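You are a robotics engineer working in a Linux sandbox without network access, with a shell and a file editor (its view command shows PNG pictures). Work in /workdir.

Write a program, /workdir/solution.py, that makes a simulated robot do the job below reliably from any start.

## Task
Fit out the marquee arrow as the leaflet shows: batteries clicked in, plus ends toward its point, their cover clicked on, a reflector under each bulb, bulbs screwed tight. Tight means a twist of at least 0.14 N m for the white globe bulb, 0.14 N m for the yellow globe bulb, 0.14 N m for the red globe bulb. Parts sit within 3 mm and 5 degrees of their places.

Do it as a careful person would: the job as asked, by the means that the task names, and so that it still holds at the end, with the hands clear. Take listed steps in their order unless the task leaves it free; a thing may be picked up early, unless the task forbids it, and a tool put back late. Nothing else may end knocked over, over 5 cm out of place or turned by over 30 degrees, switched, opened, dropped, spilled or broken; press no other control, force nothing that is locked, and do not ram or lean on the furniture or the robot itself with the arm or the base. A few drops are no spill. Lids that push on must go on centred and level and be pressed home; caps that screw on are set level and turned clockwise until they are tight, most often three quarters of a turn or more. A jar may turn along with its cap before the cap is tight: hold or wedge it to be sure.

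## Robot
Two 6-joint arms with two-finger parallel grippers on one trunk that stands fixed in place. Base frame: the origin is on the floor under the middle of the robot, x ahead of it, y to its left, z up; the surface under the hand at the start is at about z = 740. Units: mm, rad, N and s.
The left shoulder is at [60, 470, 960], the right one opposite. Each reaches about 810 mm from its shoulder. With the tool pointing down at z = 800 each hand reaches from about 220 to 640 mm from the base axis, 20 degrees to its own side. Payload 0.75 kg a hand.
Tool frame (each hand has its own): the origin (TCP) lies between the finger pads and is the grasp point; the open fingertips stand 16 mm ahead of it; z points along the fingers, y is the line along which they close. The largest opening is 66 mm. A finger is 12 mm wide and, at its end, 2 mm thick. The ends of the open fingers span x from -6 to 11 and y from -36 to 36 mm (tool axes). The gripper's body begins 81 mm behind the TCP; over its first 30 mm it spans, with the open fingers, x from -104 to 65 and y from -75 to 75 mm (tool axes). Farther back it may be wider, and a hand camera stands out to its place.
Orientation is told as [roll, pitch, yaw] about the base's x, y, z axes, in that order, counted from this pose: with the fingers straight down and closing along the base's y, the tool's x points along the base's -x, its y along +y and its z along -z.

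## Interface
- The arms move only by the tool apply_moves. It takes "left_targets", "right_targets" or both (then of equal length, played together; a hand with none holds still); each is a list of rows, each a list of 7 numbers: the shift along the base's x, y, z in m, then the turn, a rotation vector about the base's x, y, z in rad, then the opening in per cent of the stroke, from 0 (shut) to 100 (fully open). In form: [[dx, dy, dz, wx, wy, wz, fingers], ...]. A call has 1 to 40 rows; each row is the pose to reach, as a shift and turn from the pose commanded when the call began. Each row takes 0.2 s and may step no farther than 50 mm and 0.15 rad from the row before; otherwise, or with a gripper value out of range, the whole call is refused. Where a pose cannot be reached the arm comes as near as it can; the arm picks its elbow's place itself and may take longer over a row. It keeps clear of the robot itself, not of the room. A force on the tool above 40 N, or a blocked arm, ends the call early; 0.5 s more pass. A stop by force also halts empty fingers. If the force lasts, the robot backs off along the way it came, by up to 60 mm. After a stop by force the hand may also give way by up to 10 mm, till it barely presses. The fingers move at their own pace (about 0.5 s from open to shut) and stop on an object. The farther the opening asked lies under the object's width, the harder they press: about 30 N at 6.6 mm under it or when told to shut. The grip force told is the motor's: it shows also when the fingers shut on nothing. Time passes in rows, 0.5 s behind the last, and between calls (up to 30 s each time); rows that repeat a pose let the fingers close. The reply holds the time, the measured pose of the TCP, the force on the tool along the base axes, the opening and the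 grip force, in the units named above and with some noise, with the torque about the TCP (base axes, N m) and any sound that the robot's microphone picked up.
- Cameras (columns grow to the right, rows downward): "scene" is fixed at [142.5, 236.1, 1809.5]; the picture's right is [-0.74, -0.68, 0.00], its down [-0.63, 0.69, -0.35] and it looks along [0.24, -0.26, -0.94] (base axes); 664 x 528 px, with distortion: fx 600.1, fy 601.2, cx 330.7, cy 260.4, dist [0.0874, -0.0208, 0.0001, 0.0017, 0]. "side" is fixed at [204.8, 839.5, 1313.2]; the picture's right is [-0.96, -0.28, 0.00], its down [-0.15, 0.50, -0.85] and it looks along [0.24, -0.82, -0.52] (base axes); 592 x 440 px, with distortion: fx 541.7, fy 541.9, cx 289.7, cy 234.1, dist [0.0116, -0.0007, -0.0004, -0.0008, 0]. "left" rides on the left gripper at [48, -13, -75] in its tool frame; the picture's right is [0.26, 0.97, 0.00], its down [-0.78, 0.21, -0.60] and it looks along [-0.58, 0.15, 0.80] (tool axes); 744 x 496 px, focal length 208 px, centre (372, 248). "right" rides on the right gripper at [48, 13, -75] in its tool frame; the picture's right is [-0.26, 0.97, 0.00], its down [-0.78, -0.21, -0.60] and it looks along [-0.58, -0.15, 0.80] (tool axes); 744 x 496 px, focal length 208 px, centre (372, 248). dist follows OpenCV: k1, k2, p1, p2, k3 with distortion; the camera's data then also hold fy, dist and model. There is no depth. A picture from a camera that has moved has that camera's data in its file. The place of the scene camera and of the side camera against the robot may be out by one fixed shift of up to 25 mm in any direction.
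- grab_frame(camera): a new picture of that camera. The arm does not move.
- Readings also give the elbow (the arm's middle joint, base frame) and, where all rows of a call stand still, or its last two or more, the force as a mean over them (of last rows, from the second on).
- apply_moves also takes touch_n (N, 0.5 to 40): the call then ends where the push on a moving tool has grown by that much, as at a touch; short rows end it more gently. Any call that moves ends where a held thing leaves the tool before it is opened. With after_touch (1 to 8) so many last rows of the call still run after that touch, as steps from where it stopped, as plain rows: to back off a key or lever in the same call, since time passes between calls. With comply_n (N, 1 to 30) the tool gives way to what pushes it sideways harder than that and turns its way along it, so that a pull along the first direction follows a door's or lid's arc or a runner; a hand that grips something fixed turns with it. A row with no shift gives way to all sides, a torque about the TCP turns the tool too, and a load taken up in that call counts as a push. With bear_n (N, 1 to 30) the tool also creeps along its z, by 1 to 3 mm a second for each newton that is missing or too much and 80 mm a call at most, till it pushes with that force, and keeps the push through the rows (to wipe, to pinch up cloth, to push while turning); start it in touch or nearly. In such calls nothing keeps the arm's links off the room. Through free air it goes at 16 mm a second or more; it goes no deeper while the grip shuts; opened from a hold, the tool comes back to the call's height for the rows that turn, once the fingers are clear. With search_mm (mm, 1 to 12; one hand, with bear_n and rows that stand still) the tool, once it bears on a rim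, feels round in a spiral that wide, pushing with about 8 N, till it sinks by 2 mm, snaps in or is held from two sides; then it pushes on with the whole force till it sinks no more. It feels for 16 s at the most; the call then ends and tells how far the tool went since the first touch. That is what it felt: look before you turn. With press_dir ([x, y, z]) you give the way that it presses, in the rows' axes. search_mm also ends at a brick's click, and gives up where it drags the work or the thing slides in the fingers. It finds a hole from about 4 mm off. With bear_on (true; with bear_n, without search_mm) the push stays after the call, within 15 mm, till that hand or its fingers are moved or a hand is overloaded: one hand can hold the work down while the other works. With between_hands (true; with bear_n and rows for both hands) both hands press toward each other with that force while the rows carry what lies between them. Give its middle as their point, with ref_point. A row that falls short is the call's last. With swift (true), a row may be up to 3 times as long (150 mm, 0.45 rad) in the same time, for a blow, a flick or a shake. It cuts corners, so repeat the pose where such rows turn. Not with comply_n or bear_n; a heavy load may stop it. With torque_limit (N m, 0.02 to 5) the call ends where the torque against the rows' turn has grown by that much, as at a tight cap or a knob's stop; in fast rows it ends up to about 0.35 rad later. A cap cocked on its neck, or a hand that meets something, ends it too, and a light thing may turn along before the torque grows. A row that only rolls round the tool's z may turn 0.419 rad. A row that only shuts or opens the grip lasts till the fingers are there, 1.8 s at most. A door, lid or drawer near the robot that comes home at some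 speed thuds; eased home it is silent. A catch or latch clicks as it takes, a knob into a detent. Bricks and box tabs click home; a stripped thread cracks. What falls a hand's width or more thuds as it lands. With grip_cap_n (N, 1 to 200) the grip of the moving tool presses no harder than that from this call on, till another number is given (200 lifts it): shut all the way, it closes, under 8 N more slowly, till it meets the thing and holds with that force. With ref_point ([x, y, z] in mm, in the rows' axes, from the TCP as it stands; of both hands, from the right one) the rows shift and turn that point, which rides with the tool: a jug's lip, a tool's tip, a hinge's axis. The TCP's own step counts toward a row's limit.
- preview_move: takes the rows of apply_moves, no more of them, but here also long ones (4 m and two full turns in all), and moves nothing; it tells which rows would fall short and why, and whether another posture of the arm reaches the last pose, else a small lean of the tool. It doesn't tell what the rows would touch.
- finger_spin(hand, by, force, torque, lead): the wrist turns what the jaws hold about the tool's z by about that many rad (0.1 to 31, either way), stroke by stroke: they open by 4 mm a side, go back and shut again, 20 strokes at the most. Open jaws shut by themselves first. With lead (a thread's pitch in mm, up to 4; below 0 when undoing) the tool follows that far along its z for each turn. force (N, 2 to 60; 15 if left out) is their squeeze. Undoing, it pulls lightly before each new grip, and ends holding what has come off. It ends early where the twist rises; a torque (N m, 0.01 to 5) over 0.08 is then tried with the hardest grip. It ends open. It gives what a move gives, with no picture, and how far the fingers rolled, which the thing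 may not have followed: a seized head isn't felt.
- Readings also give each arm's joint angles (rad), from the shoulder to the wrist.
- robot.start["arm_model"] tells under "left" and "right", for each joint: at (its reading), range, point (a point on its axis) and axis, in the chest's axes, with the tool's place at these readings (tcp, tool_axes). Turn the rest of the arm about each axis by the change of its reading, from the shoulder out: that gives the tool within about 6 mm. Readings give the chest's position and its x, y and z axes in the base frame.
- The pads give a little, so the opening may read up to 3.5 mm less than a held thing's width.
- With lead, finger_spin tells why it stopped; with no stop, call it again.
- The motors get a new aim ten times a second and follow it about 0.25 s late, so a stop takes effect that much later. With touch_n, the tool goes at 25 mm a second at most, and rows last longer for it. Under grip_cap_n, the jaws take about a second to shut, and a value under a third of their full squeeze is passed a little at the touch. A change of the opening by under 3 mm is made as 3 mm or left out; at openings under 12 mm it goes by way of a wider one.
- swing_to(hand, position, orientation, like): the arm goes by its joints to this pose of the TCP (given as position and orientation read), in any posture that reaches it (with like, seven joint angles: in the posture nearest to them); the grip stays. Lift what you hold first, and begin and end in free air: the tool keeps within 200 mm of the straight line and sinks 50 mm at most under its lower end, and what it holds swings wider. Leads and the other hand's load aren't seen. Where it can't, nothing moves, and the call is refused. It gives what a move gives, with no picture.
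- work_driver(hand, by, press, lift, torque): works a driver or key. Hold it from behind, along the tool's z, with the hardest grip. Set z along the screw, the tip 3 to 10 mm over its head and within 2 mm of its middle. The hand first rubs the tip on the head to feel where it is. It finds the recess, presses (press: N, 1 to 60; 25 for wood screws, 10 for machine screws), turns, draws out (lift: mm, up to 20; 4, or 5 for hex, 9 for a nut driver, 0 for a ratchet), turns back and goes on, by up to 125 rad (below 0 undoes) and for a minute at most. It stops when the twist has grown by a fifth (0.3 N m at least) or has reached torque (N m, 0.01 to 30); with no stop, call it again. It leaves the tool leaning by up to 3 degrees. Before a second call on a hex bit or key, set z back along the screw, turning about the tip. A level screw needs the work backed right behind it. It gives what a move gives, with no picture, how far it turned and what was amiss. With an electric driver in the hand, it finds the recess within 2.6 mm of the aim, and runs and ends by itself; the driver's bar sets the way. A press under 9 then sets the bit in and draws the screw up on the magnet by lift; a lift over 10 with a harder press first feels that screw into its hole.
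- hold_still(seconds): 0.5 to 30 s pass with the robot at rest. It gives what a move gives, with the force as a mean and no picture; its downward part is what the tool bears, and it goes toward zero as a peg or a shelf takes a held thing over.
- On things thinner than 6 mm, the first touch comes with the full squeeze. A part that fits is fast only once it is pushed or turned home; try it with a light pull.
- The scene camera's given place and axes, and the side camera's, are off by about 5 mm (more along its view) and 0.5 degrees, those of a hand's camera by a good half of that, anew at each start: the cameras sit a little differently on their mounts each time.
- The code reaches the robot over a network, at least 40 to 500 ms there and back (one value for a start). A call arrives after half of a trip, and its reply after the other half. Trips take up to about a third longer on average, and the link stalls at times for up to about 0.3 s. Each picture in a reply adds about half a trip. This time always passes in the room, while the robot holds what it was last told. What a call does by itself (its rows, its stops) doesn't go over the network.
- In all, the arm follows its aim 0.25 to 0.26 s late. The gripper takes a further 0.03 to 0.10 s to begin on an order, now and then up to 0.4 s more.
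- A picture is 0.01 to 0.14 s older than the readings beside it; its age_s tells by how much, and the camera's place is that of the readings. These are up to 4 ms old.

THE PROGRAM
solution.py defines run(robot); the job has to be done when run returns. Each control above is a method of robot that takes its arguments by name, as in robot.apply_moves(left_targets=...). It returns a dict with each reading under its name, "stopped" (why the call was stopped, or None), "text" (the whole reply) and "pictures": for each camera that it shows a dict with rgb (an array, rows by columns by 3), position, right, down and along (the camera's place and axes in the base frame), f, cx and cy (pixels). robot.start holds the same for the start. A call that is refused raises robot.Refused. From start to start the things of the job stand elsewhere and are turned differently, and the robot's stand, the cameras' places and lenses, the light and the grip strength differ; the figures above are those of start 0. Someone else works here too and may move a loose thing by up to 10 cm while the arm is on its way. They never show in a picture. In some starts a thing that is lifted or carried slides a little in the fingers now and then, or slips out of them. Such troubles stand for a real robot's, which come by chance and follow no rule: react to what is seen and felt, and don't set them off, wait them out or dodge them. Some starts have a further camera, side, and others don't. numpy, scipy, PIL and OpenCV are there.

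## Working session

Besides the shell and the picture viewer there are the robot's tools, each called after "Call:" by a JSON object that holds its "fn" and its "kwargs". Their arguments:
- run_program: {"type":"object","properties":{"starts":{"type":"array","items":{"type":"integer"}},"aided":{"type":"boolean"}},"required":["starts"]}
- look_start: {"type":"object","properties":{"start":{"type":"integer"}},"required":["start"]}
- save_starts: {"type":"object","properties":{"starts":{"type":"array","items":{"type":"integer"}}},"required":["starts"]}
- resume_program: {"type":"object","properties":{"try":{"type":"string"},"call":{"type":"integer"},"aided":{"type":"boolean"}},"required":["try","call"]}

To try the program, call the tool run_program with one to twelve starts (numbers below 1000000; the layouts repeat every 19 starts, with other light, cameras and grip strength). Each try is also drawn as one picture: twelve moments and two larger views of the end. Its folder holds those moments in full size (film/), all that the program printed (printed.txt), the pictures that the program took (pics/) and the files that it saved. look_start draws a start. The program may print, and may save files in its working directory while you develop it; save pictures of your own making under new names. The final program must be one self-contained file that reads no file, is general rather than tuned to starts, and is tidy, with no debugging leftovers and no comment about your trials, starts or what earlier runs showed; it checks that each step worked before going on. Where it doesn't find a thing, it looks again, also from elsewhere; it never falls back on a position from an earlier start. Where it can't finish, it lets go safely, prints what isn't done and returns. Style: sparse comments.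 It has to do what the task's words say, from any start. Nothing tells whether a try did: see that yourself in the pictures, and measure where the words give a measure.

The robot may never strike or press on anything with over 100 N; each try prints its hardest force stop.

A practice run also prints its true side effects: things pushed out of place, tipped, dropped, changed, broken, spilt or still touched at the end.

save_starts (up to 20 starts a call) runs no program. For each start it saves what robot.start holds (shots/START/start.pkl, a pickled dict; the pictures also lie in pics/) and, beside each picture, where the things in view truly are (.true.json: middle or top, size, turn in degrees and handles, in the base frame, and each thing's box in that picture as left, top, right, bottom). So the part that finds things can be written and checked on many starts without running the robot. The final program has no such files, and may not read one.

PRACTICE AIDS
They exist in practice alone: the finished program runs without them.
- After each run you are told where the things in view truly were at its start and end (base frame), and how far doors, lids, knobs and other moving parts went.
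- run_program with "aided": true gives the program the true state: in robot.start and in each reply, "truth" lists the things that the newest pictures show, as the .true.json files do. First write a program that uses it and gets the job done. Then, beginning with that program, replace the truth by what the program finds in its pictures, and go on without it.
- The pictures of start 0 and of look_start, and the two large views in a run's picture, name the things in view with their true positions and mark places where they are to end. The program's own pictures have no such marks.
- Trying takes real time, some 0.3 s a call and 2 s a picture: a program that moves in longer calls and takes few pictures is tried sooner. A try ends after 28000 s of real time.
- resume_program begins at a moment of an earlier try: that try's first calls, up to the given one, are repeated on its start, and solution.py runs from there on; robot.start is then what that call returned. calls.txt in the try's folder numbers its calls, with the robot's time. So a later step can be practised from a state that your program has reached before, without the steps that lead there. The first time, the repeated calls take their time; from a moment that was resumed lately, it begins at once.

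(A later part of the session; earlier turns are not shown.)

```bash
cd /workdir && W=170 ./tt 045_start114 48 6 | cut -c1-170 | head -120; for r in runs/04[135]_*; do grep -h "held " $r/trace.txt 2>/dev/null; done | wc -l; ls runs/045_start114; cat trc
```

```text
[153] grasp [398.12 -349.48 770.61] slant 0.0366 axis in hand [0. 0. -1.] True 10 24
[156] near [-0.32 0.61 -0.31] 0.76 38
[158] settled [-0.37 -0.38 0.6]
[159] gripped 10.8 27.6 [-0.36 -0.09 0.11]
[161] held [2.42 0.09 26.93] [-0.01 0. -1.] moved [-0.49 0.44 -0.17 5.32 0.8 3.46] 0.875 35
[163] held [2.61 0.11 26.68] [-0. 0.01 -1.] moved [0.19 0.02 -0.25 5.6 -0.51 -3.02] 0.795 31
[163] arrow [0.22 -0.92 -0.16 -1.12 1.42 -0.84] 0.779 116
[165] held [2.6 0.13 26.75] [-0.01 0.01 -1.] moved [-0.01 0.02 0.07 -1.89 1.74 -0.45] 0.8 32
[165] arrow [-0.01 0.03 -0.37 -0.68 1.65 -0.51] 0.772 122
[169] peck 0 [1.29 1.35 5.74] [-1. -1.9 2.8]
[170] press 4 [-0.68 -0.63 5.57] [-4.6 -9.1 0.7] False
[171] press 8 [0.16 -0.2 2.74] [2.3 5.1 1.4] False
[172] press 12 [0.29 -0.3 1.17] [0.3 -0.7 4.2] False
[173] press 16 [0.39 -0.1 0.87] [2.6 5.2 12.6] False
[174] > heard: snap
[174] press 20 [1.01 0.19 -0.13] [0.4 -0.2 14.6] True
[177] checkpoint ('reflector', 0)
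[180] inspect reflector [449.64 395.89 743.44] [0. -0. 1.] from [-1.57 -0.01 -0.57] 0.963 52 TRUE [455, 395, 752] y90 t0
[180] grasp [450.97 393.66 767.43] slant 0.0044 axis in hand [-0. 0. -1.] True 48 62
[183] near [0.03 -0.17 -0.12] 0.963 52
[184] settled [0.34 -0.2 0.28]
[185] gripped 47.4 10.8 [0.47 0.64 -0.41]
[187] held [2.48 0.11 23.35] [0.01 0. -1.] moved [0.2 0.79 -0.24 2.92 -8.58 0.] 0.87 40
[189] held [2.61 -0.05 23.31] [0. 0. -1.] moved [0.13 -0.16 -0.04 1.58 2.09 -0.04] 0.891 41
[189] arrow [-0.59 0.04 -0.29 0.45 0.14 4.27] 0.804 176
[191] held [2.72 -0.05 23.17] [-0. -0. -1.] moved [0.11 0. -0.14 -4.3 6.53 -0.02] 0.913 42
[191] arrow [-0.13 -0.06 -0.34 0.59 -0.09 -0.42] 0.794 173
[195] peck 0 [-0.91 0.87 11.46] [-3.4 5.4 1.9]
[196] set [-1.43 0.83 0.79] [-3.3 5.4 3.9]
[200] arrow [-0.14 0.17 0.11 0.91 0.02 0.28] 0.826 200
[200] seated reflector 0 [-0.66 0.55 -0.45 2.71 1.23 0.01] 0.958 69 TRUE [412, 39, 753] y125 t0
[200] checkpoint ('reflector', 1)
[202] inspect reflector [450.64 318.33 743.68] [0. -0. 1.] from [-1.39 0.33 -0.32] 1 54 TRUE [456, 317, 752] y91 t0
[202] grasp [451.93 317.86 767.96] slant 0.146 axis in hand [-0.15 0. -0.99] True 48 62
[205] near [0.17 -0.15 0.19] 1 54
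[208] settled [0.84 -0.49 0.88]
[209] gripped 46.5 10.4 [3.18 -1.39 2.71]
[211] held [7.56 -0.13 25.61] [-0.15 0.01 -0.99] moved [-1.47 -0.3 -0.27 2.08 -9.51 -0.33] 0.891 41
[213] held [7.89 -0.19 25.22] [-0.16 0. -0.99] moved [0.33 -0.07 -0.4 -4.9 6.44 0.71] 1 46
[213] arrow [0.11 -0.2 0.16 -0. 0.43 -0.86] 0.889 184
[215] held [7.98 -0.26 25.05] [-0.16 -0. -0.99] moved [0.09 -0.06 -0.16 -1.82 1.79 0.3] 0.957 44
[215] arrow [0.17 -0.29 0.13 -0.71 0.25 0.17] 0.876 177
[219] peck 0 [-0.05 -1.03 11.95] [0.8 -1.8 1.8]
[220] set [-0.32 -0.91 -0.01] [-4.2 6.1 4.5]
[224] arrow [-0.45 0.37 0.2 0.03 0.47 -0.22] 0.862 200
[224] seated reflector 1 [0.36 -0.57 -0.29 0.45 1.67 0.] 0.861 62 TRUE [480, 56, 753] y63 t0
[224] checkpoint ('reflector', 2)
[226] inspect reflector [441.7 244.08 761.01] [0. 0. 1.] from [-11.25 3.75 17.] 0 0 TRUE [526, 297, 752] y87 t0
[226] TROUBLE the reflector is not where it was seen
[229] scene arrow [473.59 57.03 0.26] 0.97 False had [473.25 57.52 0.26] TRUE [478, 56, 752] y15 t0
[229] trays [-1.44 -0.03 0.] [0.02 0.05 0.]
[231] inspect reflector [520.64 297.34 743.76] [0.01 0. 1.] from [0.08 -0.4 -0.25] 1 54 TRUE [526, 297, 752] y87 t0
[231] grasp [522.1 297.4 768.04] slant 0.143 axis in hand [-0.15 -0. -0.99] True 48 62
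[234] near [-0.02 0.33 -0.08] 1 54
[236] settled [1.06 0.43 1.12]
--
[615] turn 5.74 5.73 [-0.05 -0.46 -4.89] [4. 6.1 -0.1] [0.2 -0.01 0.1] 36.6
[621] arrow [-0.16 -0.4 -0.06 1.57 0.16 -3.68] 0.729 137
[621] regrip [0.22 0.34 1.43] 0.917 33 TRUE [387, -66, 782] y24 t0
[624] stopped: stopped in row 15 (right hand): the torque grew by the amount asked
[624] turn 5.74 1.65 [-0.58 0.21 -2.36] [-2.2 -1.9 0.5] [0.14 -0.1 -0.32] 36.6
[643] tighten [-0.14 0.22 0.22 0.19 0.25 0.22 0.29 0.26 0.21 0.17 0.23 0.25 0.26 0.24 0.28 0.26 0.45] 0.1 -1.06
[647] arrow [0.25 0.13 -0.13 -0.12 -1.1 -0.43] 0.774 161
[647] seated white bulb 1 [-0.33 0.01 -0.33 -0.06 0.1 0.06] 0.972 35 TRUE [387, -66, 781] y-75 t0
[647] checkpoint ('white bulb', 0)
[649] globe [690.61 -263.91 758.68] from [0.61 -0.49 0.18] 0.833 30 TRUE [690, -273, 755] y143 t69
[649] axis [0.62 0.77 0.18] 79.8 15.7
[652] globe [691.16 -264.18 759.92] from [0.55 -0.27 1.24] 0.944 34 TRUE [690, -273, 755] y143 t69
[652] axis [0.52 0.79 0.31] 71.9 24.5
[652] grasp [688.71 -265.02 763.21] slant 0.45 axis in hand [-0.91 0.41 0.02] False 40 54
[656] near [0.16 -0.08 0.45] 0.736 39
[659] settled [0.82 -0.64 0.6]
[660] gripped 35.7 13.2 [2.15 -0.31 0.6]
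[662] held [0.46 -0.33 5.24] [-0.91 0.41 0.02] moved [-1.39 -1.68 0.46 0.09 -0.69 7.16] 0.8 32
[662] put down [392.28 -287.2 767.81] 0.45 [0.91 0.19 0.37] 2 -3
[669] globe [391.54 -289.27 762.87] from [-2.46 -1.27 -0.01] 0.917 33 TRUE [387, -292, 759] y96 t69
[669] axis [0.95 0.17 0.26] 75.1 12.9
[671] globe [392.05 -288.89 762.78] from [0.51 0.37 -0.09] 0.917 33 TRUE [387, -292, 759] y96 t69
[671] axis [0.93 0.15 0.33] 70.7 22.4
[671] grasp [394.17 -288.55 767.06] slant 0.58 axis in hand [-0.58 -0.09 -0.81] True 40 54
[674] near [0.58 0.27 -0.33] 0.78 39
[675] settled [-0.27 -0.99 -0.97]
[676] gripped 37.5 12.7 [0.57 -0.09 -1.04]
[678] held [0.16 0.43 4.32] [-0.59 -0.09 -0.8] moved [-0.86 0.2 -0.1 9.7 3.7 -7.3] 0.763 29
[680] held [-0.24 0.34 4.59] [-0.62 -0.09 -0.78] moved [-0.4 -0.09 0.28 -3.56 38.3 1.71] 0.676 25
[680] arrow [-0.27 0.02 -0.28 -0.99 1.08 0.41] 0.9 126
[683] held [-0.4 0.42 4.91] [-0.62 -0.1 -0.78] moved [-0.16 0.07 0.32 -5.92 5.31 4.56] 0.775 31
[683] arrow [0.1 -0.09 -0.06 -0.54 1.07 -1.38] 0.933 126
[685] held [-0.55 0.29 4.99] [-0.63 -0.09 -0.77] moved [-0.16 -0.12 0.08 3.4 10.24 -3.07] 0.718 28
[685] arrow [-0.47 -0.29 -0.12 -1.87 1.57 -1.6] 0.867 137
[689] peck 0 [1.01 0.89 10.53] [-1.3 -6.4 4.7]
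[692] peck 1 [0.91 1.47 10.64] [-2.7 -7.8 5.3]
[697] peck 2 [0.39 2.56 11.58] [-0.8 0.6 5.3]
[699] held [-1.4 -0.1 5.85] [-0.62 -0.11 -0.77] moved [-0.85 -0.39 0.86 -15.02 -5.32 12.48] 0.436 17
[699] arrow [0.11 -0.16 0. -2.14 1.5 -0.63] 0.91 142
[702] peck 3 [-0.82 1.9 11.23] [0.9 -0.5 6.5]
[705] peck 4 [-0.77 -0.18 10.9] [-1.4 -4.9 5.1]
[710] peck 5 [-0.31 1.42 10.95] [-1.7 -3.9 4.1]
[712] held [-1.26 0.38 5.21] [-0.64 -0.13 -0.76] moved [0.14 0.48 -0.65 -10.83 22.29 8.45] 0.436 17
[712] arrow [0.26 0.17 0.19 -1.81 1.37 0.79] 0.875 140
[714] peck 6 [-1.5 0.4 11.06] [-1.4 -6.6 5.8]
[718] peck 7 [1.09 0.14 10.78] [-2.7 -5.7 4.8]
[720] peck 8 [0.38 2.48 10.79] [-0.3 -0.7 5.3]
[722] held [-1.72 0.36 4.49] [-0.64 -0.14 -0.76] moved [-0.46 -0.03 -0.72 -10.77 1.81 9.62] 0.359 14
[722] TROUBLE the white bulb is not seen in the hand
[725] scene arrow [382.07 -62.74 -1.15] 0.954 False had [381.89 -63.1 -1.15] TRUE [386, -64, 752] y-66 t0
[725] trays [-0.02 -0. -0.] [-1.1 0.15 -0.]
[727] held [-1.58 0.61 4.87] [-0.64 -0.15 -0.76] moved [-0.32 0.23 -0.33 -15.15 -2. 12.99] 0.41 16
[727] arrow [-0.26 -0.17 -0.17 -0.43 1.76 -1.87] 0.947 126
[729] held [-1.89 0.17 5.49] [-0.63 -0.16 -0.76] moved [-0.31 -0.44 0.61 -9.37 -6.71 8.19] 0.475 19
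[729] arrow [0.23 -0.64 0.22 -0.89 3.3 0.32] 0.96 119
[733] peck 0 [-1.12 1.46 10.62] [-3.6 -6.3 5.]
[736] peck 1 [0.21 1.13 10.53] [-0.5 0.3 4.7]
[741] peck 2 [0.41 2.2 10.15] [-2.9 -6.2 3.9]
[742] turn 1.12 0.393 [6.2 0.55 -2.14] [-3.6 -10.7 4.5] [0.04 0.01 0.1] 35.4
[744] held [-1.07 0.38 1.55] [-0.65 -0.14 -0.75] moved [0.81 0.21 -3.94 15.11 17.52 -13.99] 0.359 14
[746] TROUBLE the white bulb is not seen in the hand
[749] scene arrow [382.05 -62.79 -1.15] 0.962 False had [382.04 -63.55 -1.15] TRUE [386, -64, 752] y-66 t0
[749] trays [-0.03 -0.02 0.] [-0.02 -0.16 0.]
[754] arrow [-0.06 -0.44 -0.42 0.74 0.78 -0.93] 0.739 122
2074
calls.txt
ck
cur.py.txt
film
film.png
log.pkl
pics
printed.txt
solution.py
trace.txt
#!/bin/bash
# tr RUN [tail lines]
cat /workdir/runs/$1*/trace.txt | sed 's/\.0\([],]\)/\1/g; s/  */ /g; s/\[ /[/g; s/ \]/]/g' | cut -c1-${W:-230} | tail -${2:-1000}
```

```bash
cd /workdir && cat tmp/crop.py; cat tmp/t_ver.py | head -40; grep -n "def bulb_model" -A32 src/d_parts.py; grep -n "def axis_scores" -A32 src/*.py
```

```text
from t_ver import *
import re,sys
run=sys.argv[1];L=load(run);F=Fake(L);tr=open(f'runs/{run}/trace.txt').read().split('\n');ims=[]
for n in map(int,sys.argv[2:]):
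    J=job_at(run,n);h=J.hands[L[n]['kw']['camera']=='right'];v=hand_view(F,h,n);S=2.2;model=None;p=h.tool.p
    for l in tr:
        m=re.match(r'\[%d\] (held|globe|inspect \w+) \[([^\]]*)\] (?:\[([^\]]*)\])?'%n,l)
        if m:
            p=np.array(m.group(2).split(),float);z=unit(np.array(m.group(3).split(),float)) if m.group(3) else UP
            pose=Pose(p,framed(z,vec(1,.1,0)));pose=h.tool*pose if m.group(1)=='held' else pose;p=pose.p
            model=globe_model if m.group(1)=='globe' else reflector_model if h.width>43 else battery_model if h.width<20 else bulb_model
            break
    im=draw(v,model,pose,s=S) if model else cv2.resize(bgr(v),None,fx=S,fy=S)
    x,y=(v.project(p)*S).astype(int);r=200
    im=cv2.copyMakeBorder(im,r,r,r,r,0)[y:y+2*r,x:x+2*r].copy()
    cv2.putText(im,str(n),(3,15),0,0.5,(0,255,255),1);ims.append(im)
while len(ims)%3: ims.append(ims[0]*0)
cv2.imwrite('tmp/v.png',np.vstack([np.hstack(ims[i:i+3]) for i in range(0,len(ims),3)]))
from t_list import *
import glob
def job_at(run,n):
    k=min([int(f.split('/')[-1][:-4]) for f in glob.glob(f'runs/{run}/ck/*.pkl')],key=lambda k:abs(k-n) if k>=n else 1e3+n-k)
    return ck(run,k)
def cases():
    for i in range(19):
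        B,v,_=tbench(i);J=Job(FR(i));J.bench=B
        yield 's%d'%i,J,v,truth(i)
    for s in (19,21,25,26,28,29,33,34):
        run='025_start%d'%s;L=load(run);ns=pics(L,'scene')
        for n in ns[1:14:4]:
            J=job_at(run,n);v=View(unpack(L[n]['r'])['pictures']['scene']);v.pose=J.scene_pose
            T=L[n]['r']['truth'];T=T['things'] if isinstance(T,dict) else T
            a=[t for t in T if 'red marquee' in t['name']][0];J.bench.arrow=flat(*a['centre'][:2],np.radians(a['yaw']),ARROW_FOOT)
            yield '%d:%d'%(s,n),J,v,T
if __name__=='__main__':
    out=[]
    for tag,J,v,T in cases():
        S=J.survey(v,J.bench.arrow);J.refuted=[]
        for name in NM:
            for p in J.sighted(S,name):
                d=lambda t:norm((np.array(t['centre'])-p.pose.p)[:2])
                t=min([t for t in T if any(n in t['name'] for n in NM.values())],key=d)
                what=[k for k in NM if NM[k] in t['name']][0] if d(t)<22 else 'none'
                inarrow=depth_inside(J.bench.arrow(lifted(OUTLINE,0)),p.pose.p)>0
                out.append((tag,name,what,inarrow,p,v))
    import pickle
    keep={}
    rows=[]
    for tag,name,what,ia,p,v in out:
        keep[tag]=(cv2.imencode('.png',v.rgb.astype(np.uint8))[1],v.focal,v.centre,v.dist,v.pose);rows.append((tag,name,what,ia,p))
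    pickle.dump((keep,rows),open('tmp/ver.pkl','wb'));print(len(rows))
61:def bulb_model(eye):
62-    (places, tangents, outward, _), = globe_model(eye)
63-    bare = -outward[:, 2] < 0.8 * norm(unit(eye)[:2]) + 1.5 * max(0, unit(eye)[2] - 0.75)
64-    neck, facing = flanks(eye, 8.9, -19.5, -24, 4, 'any')
65-    base, _ = flanks(eye, 5.8, -26.5, -34, 5, 'any')
66-    stem = merged(neck + base + [arc(-24.7 * UP, 8.9, facing, 'any', 0, -1)])[0]
67-    return merged([(places[bare], tangents[bare], outward[bare], 'any'), visible(stem, eye, GLOBE_BALL)])
68-
69-
70-def disc(radius, step=1.25):
71-    steps = np.arange(-int(radius / step), int(radius / step) + 1) * step
72-    return np.array([[x, y, 0] for x in steps for y in steps if math.hypot(x, y) <= radius])
73-
74-
75-def locate(views, model, guesses, shifts, spread):
76-    """The best fit of a model at one of some poses, moved by one of some shifts."""
77-    candidates = []
78-    for pose in guesses:
79-        scores = 0
80-        for view in views:
81-            for places, tangents, outward, feature in model(pose.inv(view.pose.p)):
82-                scores += view.edginess(pose(places) + shifts[:, None], tangents @ pose.R.T, outward @ pose.R.T, feature).sum(1)
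83-        candidates += [(scores[k], pose.shifted(shifts[k])) for k in np.argsort(-scores)[:2]]
84-    candidates.sort(key=lambda c: -c[0])
85-    fits = [Fit(views, model, pose, spread, (5, 3, 2, 2)) for _, pose in candidates[:4]]
86-    return max(fits, key=lambda fit: fit.count)
87-
88-
89-def clearer(fit, other):
90-    """The first fit, unless the other is clearly better."""
91-    return other if other.count > 1.15 * fit.count + 2 else fit
92-
93-
src/d_parts.py:103:def axis_scores(views, centre, axes=AXES):
src/d_parts.py-104-    """How well each direction from a bulb's base to its globe explains the pictures; 0 if the base is hidden."""
src/d_parts.py-105-    axes = axes[:, None]
src/d_parts.py-106-    outline = np.array([(depth, side * radius) for side in (1, -1) for depth, radius in
src/d_parts.py-107-                        ((20, 8.9), (22, 8.9), (24, 8.9), (27, 5.8), (29.5, 5.8), (32, 5.8), (34, 5.8))])
src/d_parts.py-108-    neck = np.array([(depth, side) for depth in (19, 21.5, 24) for side in (-6, -2, 2, 6)])
src/d_parts.py-109-    base = np.array([(depth, side) for depth in (28, 31, 34, 37) for side in (-3, 0, 3)])
src/d_parts.py-110-    scores = np.zeros(len(axes))
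src/d_parts.py-111-    for view in views:
src/d_parts.py-112-        eye = view.pose.p - centre
src/d_parts.py-113-        ring = centre + 0.7 * globe_model(eye)[0][0]
src/d_parts.py-114-        if not view.sees(ring).any():
src/d_parts.py-115-            continue
src/d_parts.py-116-        own = np.median(sample(view.rgb, view.project(ring[view.sees(ring)])), 0) + 8
src/d_parts.py-117-        sideways = unit(np.cross(axes, eye))
src/d_parts.py-118-
src/d_parts.py-119-        def at(spots):
src/d_parts.py-120-            points = sideways * spots[:, 1:] - axes * spots[:, :1]
src/d_parts.py-121-            beside = np.linalg.norm(np.cross(unit(points - eye), eye), axis=-1) > GLOBE + 0.7
src/d_parts.py-122-            seen = view.sees(centre + points) & in_sight(points, eye, GLOBE_BALL)
src/d_parts.py-123-            return centre + points, seen & beside, seen & ~beside
src/d_parts.py-124-
src/d_parts.py-125-        def alike(points):
src/d_parts.py-126-            colours = sample(view.rgb, view.project(points)) + 8
src/d_parts.py-127-            hue = np.linalg.norm(unit(colours) - unit(own), axis=-1)
src/d_parts.py-128-            shade = np.minimum(np.log(colours.sum(-1) / own.sum()), 0)
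src/d_parts.py-129-            return np.exp(-(hue / 0.12) ** 2 - (shade / 0.4) ** 2)
src/d_parts.py-130-
src/d_parts.py-131-        points, beside, before = at(outline)
src/d_parts.py-132-        scores += ((view.edginess(points, axes, sideways, 'any') - 0.3) * (beside | before)).sum(1)
src/d_parts.py-133-        points, beside, _ = at(neck)
src/d_parts.py-134-        scores += ((alike(points) - 0.5) * beside).sum(1)
src/d_parts.py-135-        points, beside, before = at(base)
```

```bash
cd /workdir && cat src/b_see.py
```

```text
# ----------------------------------------------------------------- cameras

FINGER_EDGES = np.array([[[-2.8, 0.33, 12.55], [-23.94, 6.14, -45.87]],
                         [[8.1, 2.52, 15.19], [14.56, 16.15, -16.82]],
                         [[7.0, 0.12, 15.86], [0.52, 0.0, 15.6]],
                         [[-19.12, 7.75, -60.96], [-19.16, 7.74, -69.96]],
                         [[18.63, 27.05, -60.08], [18.54, 27.14, -66.04]]])
FINGER_HULLS = [[[8, 0, 16], [8, 2.4, 16], [-1.6, 0, 16], [-1.6, 2.4, 16], [18.8, 5.5, -38],
                 [18.8, 25, -38], [-26.5, 6.5, -53], [-26.5, 27, -53], [-24, 7, -59], [18, 7, -59]],
                [[x, y, z] for y in (6, 28) for x, z in
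                 ((19, -37), (24.5, -43), (26.5, -49), (26, -54.5), (23, -58.5), (18.6, -60), (0, -50))],
                [[x, y, z] for x in (-19.2, 18.7) for y in (7.6, 27.2) for z in (-57, -72)]]

FEATURES = {'red': (1, -2, 1), 'green': (-1, 2, -1), 'wood': (1, 0, -1), 'silver': (-1.1, 0.1, 1.2), 'sheen': (-0.8, 0.3, 1.1),
            'bright': (0.3, 0.4, 0.3), 'dark': (-0.3, -0.4, -0.3)}


def strength(rgb, feature):
    """A colour, or a step in colour, as a number; the feature 'any' counts every difference."""
    if feature == 'any':
        colour = rgb - rgb.mean(-1, keepdims=True)
        return np.sqrt((rgb ** 2).mean(-1) + 4 * (colour ** 2).sum(-1))
    if feature == 'metal':
        return np.maximum(strength(rgb, 'silver'), 0.3 * strength(rgb, 'dark'))
    return rgb @ np.float32(FEATURES[feature])


def sample(image, uv):
    uv = np.asarray(uv, np.float32)
    count, width = uv.size // 2, int(uv.size ** 0.5) + 1
    square = np.resize(uv, (count // width + 1, width, 2))
    values = cv2.remap(image, square, None, cv2.INTER_LINEAR, borderMode=cv2.BORDER_REPLICATE)
    return values.reshape((-1,) + image.shape[2:])[:count].reshape(uv.shape[:-1] + image.shape[2:])


class View:
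    """One picture with its camera."""

    def __init__(self, picture):
        self.rgb = picture['rgb'].astype(np.float32)
        self.focal = vec(picture['f'], picture.get('fy', picture['f']))
        self.centre = vec(picture['cx'] - 0.5, picture['cy'])
        self.dist = picture.get('dist')
        u, _, v = np.linalg.svd(np.c_[picture['right'], picture['down'], picture['along']])
        self.pose = Pose(picture['position'], u @ v)
        self.arm = None

    def project(self, points, pose=None):
        pose = pose or self.pose
        local = (np.asarray(points, float) - pose.p) @ pose.R
        xy = local[..., :2] / np.maximum(local[..., 2:], 1.0)
        if self.dist is not None:
            k1, k2, p1, p2, k3 = self.dist
            x, y = xy[..., 0], xy[..., 1]
            r = np.minimum(x * x + y * y, 2)
            g = 1 + r * (k1 + r * (k2 + r * k3))
            xy = np.stack([x * g + 2 * p1 * x * y + p2 * (r + 2 * x * x),
                           y * g + 2 * p2 * x * y + p1 * (r + 2 * y * y)], -1)
        return np.clip(xy * self.focal + self.centre, -9999, 9999)

    @cached_property
    def hidden(self):
        """Pixels at the picture's border or behind the fingers."""
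        mask = np.ones(self.rgb.shape[:2], np.uint8)
        mask[3:-3, 3:-3] = 0
        if self.arm:
            mask[465:] = 1
            for side in (1, -1):
                for hull in FINGER_HULLS:
                    points = (np.array(hull) + [0, self.width / 2, 0]) * [1, side, 1]
                    uv = self.project(points, self.arm.mount).round().astype(np.int32)
                    cv2.fillConvexPoly(mask, cv2.convexHull(uv), 1)
        return cv2.dilate(mask, np.ones((5, 5), np.uint8))

    def within(self, frame):
        """The same picture, with its camera given in another frame."""
        view = copy.copy(self)
        view.pose = frame.inv * self.pose
        return view

    def past(self, part):
        """The same picture, with what a part in the hand covers hidden."""
        view = copy.copy(self)
        view.hidden = self.hidden.copy()
        uv = self.project(part.surface, self.arm.mount)
        cv2.fillConvexPoly(view.hidden, cv2.convexHull(uv.round().astype(np.int32)), 1)
        return view

    def sees(self, points):
        return sample(self.hidden, self.project(points)) == 0

    @cached_property
    def gradients(self):
        smooth = cv2.GaussianBlur(self.rgb, (0, 0), 1.1)
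        return [cv2.Sobel(smooth, -1, *order, ksize=1) for order in ((1, 0), (0, 1))]

    def edginess(self, points, tangents, outward, feature):
        """How much each point lies on such an edge, from -1 to 1; 0 where it is hidden."""
        uv = self.project(points)
        normals = unit(self.project(points + 0.1 * tangents) - uv)[..., ::-1] * [1, -1]
        normals *= np.sign(((self.project(points + 0.1 * outward) - uv) * normals).sum(-1, keepdims=True))
        across, down = (sample(gradient, uv) for gradient in self.gradients)
        fall = strength(-across * normals[..., :1] - down * normals[..., 1:], feature)
        slant = strength(across * normals[..., 1:] - down * normals[..., :1], feature)
        return np.tanh((fall - np.abs(slant)) / 16) * (sample(self.hidden, uv) == 0)


# ------------------------------------------------------------ edge fitting

def segment(a, b, outward, count, feature):
    """Edge points: (places, tangents, outward directions, the feature that is higher inside)."""
    a, b = np.asarray(a, float), np.asarray(b, float)
    places = a + np.linspace(0, 1, count)[:, None] * (b - a)
    return places, np.tile(unit(b - a), (count, 1)), np.tile(outward, (count, 1)).astype(float), feature


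def arc(centre, radius, angles, feature, outward=1.0, upward=0.0):
    radial = np.c_[np.cos(angles), np.sin(angles), np.zeros(len(angles))]
    return centre + radius * radial, np.cross(UP, radial), outward * radial + upward * UP, feature


def search_edges(view, feature, uv, normals, reach):
    """The strongest falling step of a feature along each normal: offset and strength."""
    steps = np.arange(-reach - 1, reach + 1.01, 0.5)
    along = normals[:, ::-1] * [1, -1]
    line = uv[:, None] + steps[:, None] * normals[:, None]
    profile = sum(sample(view.rgb, line + k * along[:, None]) for k in (-1, 0, 1)) / 3
    slope = strength(cv2.GaussianBlur(profile[:, :-2] - profile[:, 2:], (5, 1), 1.0), feature)
    steps, a, b, c = steps[2:-2], slope[:, :-2], slope[:, 1:-1], slope[:, 2:]
    crests, offsets = b * ((b >= a) & (b >= c)), steps + 0.25 * (a - c) / np.minimum(a - 2 * b + c, -1e-6)
    chosen = np.arange(len(uv)), np.argmax(crests * (1 - 0.5 * (steps / reach) ** 2), 1)
    return np.clip(offsets[chosen], -reach, reach), crests[chosen]


class Fit:
    """A model's pose from its edges in some pictures, held near a prior pose by spread."""

    def __init__(self, views, model, prior, spread, reaches=(8, 5, 3, 2), start=None, masked=True):
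        self.pose, self.score, self.count, self.info = start or prior, 0.0, 0, np.zeros((6, 6))
        spread = np.asarray(spread, float)
        self.stiffness = np.linalg.inv(spread) if spread.ndim == 2 else np.diag(1 / spread ** 2)
        for reach in reaches:
            edges = [self.measure(view, model, reach, masked) for view in views]
            self.total = sum(total for _, total in edges)
            found = [(view, points) for view, (points, _) in zip(views, edges) if len(points)]
            if sum(len(points) for _, points in found) < 6:
                self.score, self.count = 0.0, 0
                return
            for scale in (reach / 2, reach / 4, max(reach / 6, 0.35)):
                misfit = self.step(found, prior, scale)
            self.count = int((np.abs(misfit) < 0.8).sum())
            self.score = self.count / self.total

    def measure(self, view, model, reach, masked):
        """Rows of model place, picture place and picture normal; and how many were looked for."""
        found, total = [np.zeros((0, 7))], 0
        for places, tangents, outward, feature in model(self.pose.inv(view.pose.p)):
            world = self.pose(places)
            uv = view.project(world)
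            along = unit(view.project(self.pose(places + 0.1 * tangents)) - uv)
            normals = along[:, ::-1] * [1, -1]
            normals *= np.sign(((view.project(self.pose(places + 0.1 * outward)) - uv) * normals).sum(1))[:, None]
            seen = view.sees(world) if masked else ((uv > 4) & (uv < vec(*view.rgb.shape[1::-1]) - 5)).all(1)
            if not seen.any():
                continue
            total += int(seen.sum())
            places, uv, normals = places[seen], uv[seen], normals[seen]
            offset, steepness = search_edges(view, feature, uv, normals, reach)
            targets = uv + offset[:, None] * normals
            good = steepness > 4
            if masked:
                good &= sample(view.hidden, targets) == 0
            found.append(np.c_[places, targets, normals][good])
        return np.vstack(found), total

    def step(self, found, prior, scale):
        misfit, J = [], []
        for view, points in found:
            world, targets, normals = self.pose(points[:, :3]), points[:, 3:5], points[:, 5:]
            uv = view.project(world)
            slopes = np.stack([((view.project(world + 0.01 * e) - uv) * normals).sum(1) for e in np.eye(3)], 1) / 0.01
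            misfit.append(((uv - targets) * normals).sum(1))
            J.append(np.c_[slopes, np.cross(world - self.pose.p, slopes)])
        misfit, J = np.concatenate(misfit), np.vstack(J)
        weights = 1 / (1 + (misfit / scale) ** 2) ** 2 / max(0.6, scale) ** 2
        self.info = J.T @ (weights[:, None] * J)
        pull = J.T @ (weights * misfit) + self.stiffness @ self.pose.minus(prior)
        change = -np.linalg.solve(self.info + self.stiffness, pull)
        self.pose = self.pose.nudged(change)
        return misfit + J @ change

    @property
    def doubt(self):
        return np.sqrt(np.diag(np.linalg.inv(self.info + self.stiffness)))


def finger_model(width):
    outward = [[-1, 0, 0], [1, 1, 0], [0, 0, 1], [-1, 0, 0], [1, 1, 0]]
    edges = []
    for side in (vec(1, 1, 1), vec(1, -1, 1)):
        for ends, out, count in zip(FINGER_EDGES + [0, width / 2, 0], outward, (14, 12, 4, 6, 4)):
            edges.append(segment(*(ends * side), side * out, count, 'dark'))
    return lambda eye: edges


# --------------------------------------------------------------- the arrow

OUTLINE = np.array([[-190, -46.9], [15.2, -46.9], [15.2, -114.75], [190, 0],
                    [15.2, 114.75], [15.2, 46.9], [-190, 46.9]])
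ARROW_FOOT, WALL, WALL_TOP, FLOOR = TABLE + 2, 2.7, 19.9, 3.3
SOCKETS = np.array([[-67.9, 0, 0], [2.15, 0, 0], [56.2, 44.95, 0], [56.2, -44.95, 0], [112.2, 0, 0]])
BULBS = ('white bulb', 'white bulb', 'yellow bulb', 'yellow bulb', 'red bulb')
SOCKET_RADIUS, SOCKET_TOP = 9.35, 21.8
HOLDER = vec(-138, 0, 0)
SLOT_PITCH = 18.2


def walls():
    for a, b in zip(OUTLINE, np.roll(OUTLINE, -1, 0)):
        along = unit(np.r_[b - a, 0])
        yield np.r_[a, 0], np.r_[b, 0], along, np.cross(along, UP)


def tube_edges(eye, foot, radius, height, feature, count=9):
    """Outline of an upright cylinder."""
    facing = heading(eye - foot)
    half = math.acos(min(1, radius / norm((eye - foot)[:2])))
    return [arc(foot, radius, facing + half * np.linspace(-0.85, 0.85, count), feature),
            arc(foot + height * UP, radius, facing + math.pi + (math.pi - half) * np.linspace(-0.9, 0.9, count), feature)]


def in_sight(points, eye, balls):
    """Which points the eye sees past some balls, each given as x, y, z and radius."""
    centres = balls[:, :3] - eye
    depth = unit(points - eye) @ centres.T
    crossed = (centres ** 2).sum(1) - depth ** 2 < (balls[:, 3] + 0.5) ** 2
    return ~(crossed & (depth > 0) & (depth < np.linalg.norm(points - eye, axis=-1)[..., None])).any(-1)


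def visible(edge, eye, balls):
    seen = in_sight(edge[0], eye, balls)
    return *(column[seen] for column in edge[:3]), edge[3]


def arrow_model(fitted=(), blur=0.0):
    """Outline of the walls and sockets, as far as no fitted part hides them. No wall looks thinner than blur."""
    balls = np.vstack([np.zeros((0, 4))] + [Part(kind, Bench.seat(kind, k)).balls for kind, k in fitted])

    def edges(eye):
        parts = []
        for a, b, along, out in walls():
            ahead = (eye - a) @ out
            a, b, count = a + 6 * along, b - 6 * along, int(norm(b - a) / 6)
            width = WALL + abs(ahead) * (WALL_TOP - FLOOR / 2) / eye[2]
            halo = out * ((width ** 4 + blur ** 4) ** 0.25 - width) / 2
            outer = UP * (0 if ahead > 0 else WALL_TOP) + halo
            inner = UP * (FLOOR if ahead < -WALL else WALL_TOP) - WALL * out - halo
            parts += [segment(a + outer, b + outer, out, count, 'red'), segment(a + inner, b + inner, -out, count, 'red')]
        parts = [visible(merged(parts)[0], eye, balls)]
        for k, socket in enumerate(SOCKETS):
            hidden = (('reflector', k) in fitted) + ((BULBS[k], k) in fitted)
            parts += tube_edges(eye, socket + FLOOR * UP, SOCKET_RADIUS, SOCKET_TOP - FLOOR, 'dark', 6)[hidden:]
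        return merged(parts)
    return edges


def reddest(view, poses):
    """The five of some poses of the arrow in which its walls lie most on red."""
    middle = np.vstack([segment(a, b, out, 12, None)[0] - out * WALL / 2 + UP * 12 for a, b, _, out in walls()])
    redness = cv2.GaussianBlur(np.clip(strength(view.rgb, 'red'), 0, 50) * (view.hidden == 0), (0, 0), 2.0)
    scores = sample(redness, view.project([pose(middle) for pose in poses])).sum(1)
    return [poses[k] for k in np.argsort(-scores)[:5]]


def merged(parts):
    features = sorted({part[3] for part in parts})
    return [(*(np.vstack([part[k] for part in parts if part[3] == feature]) for k in range(3)), feature)
            for feature in features]
```

```bash
cd /workdir && ./py tmp/crop.py 045_start114 680 685 699 712 722 729 && echo ok
```

```text
ok
```

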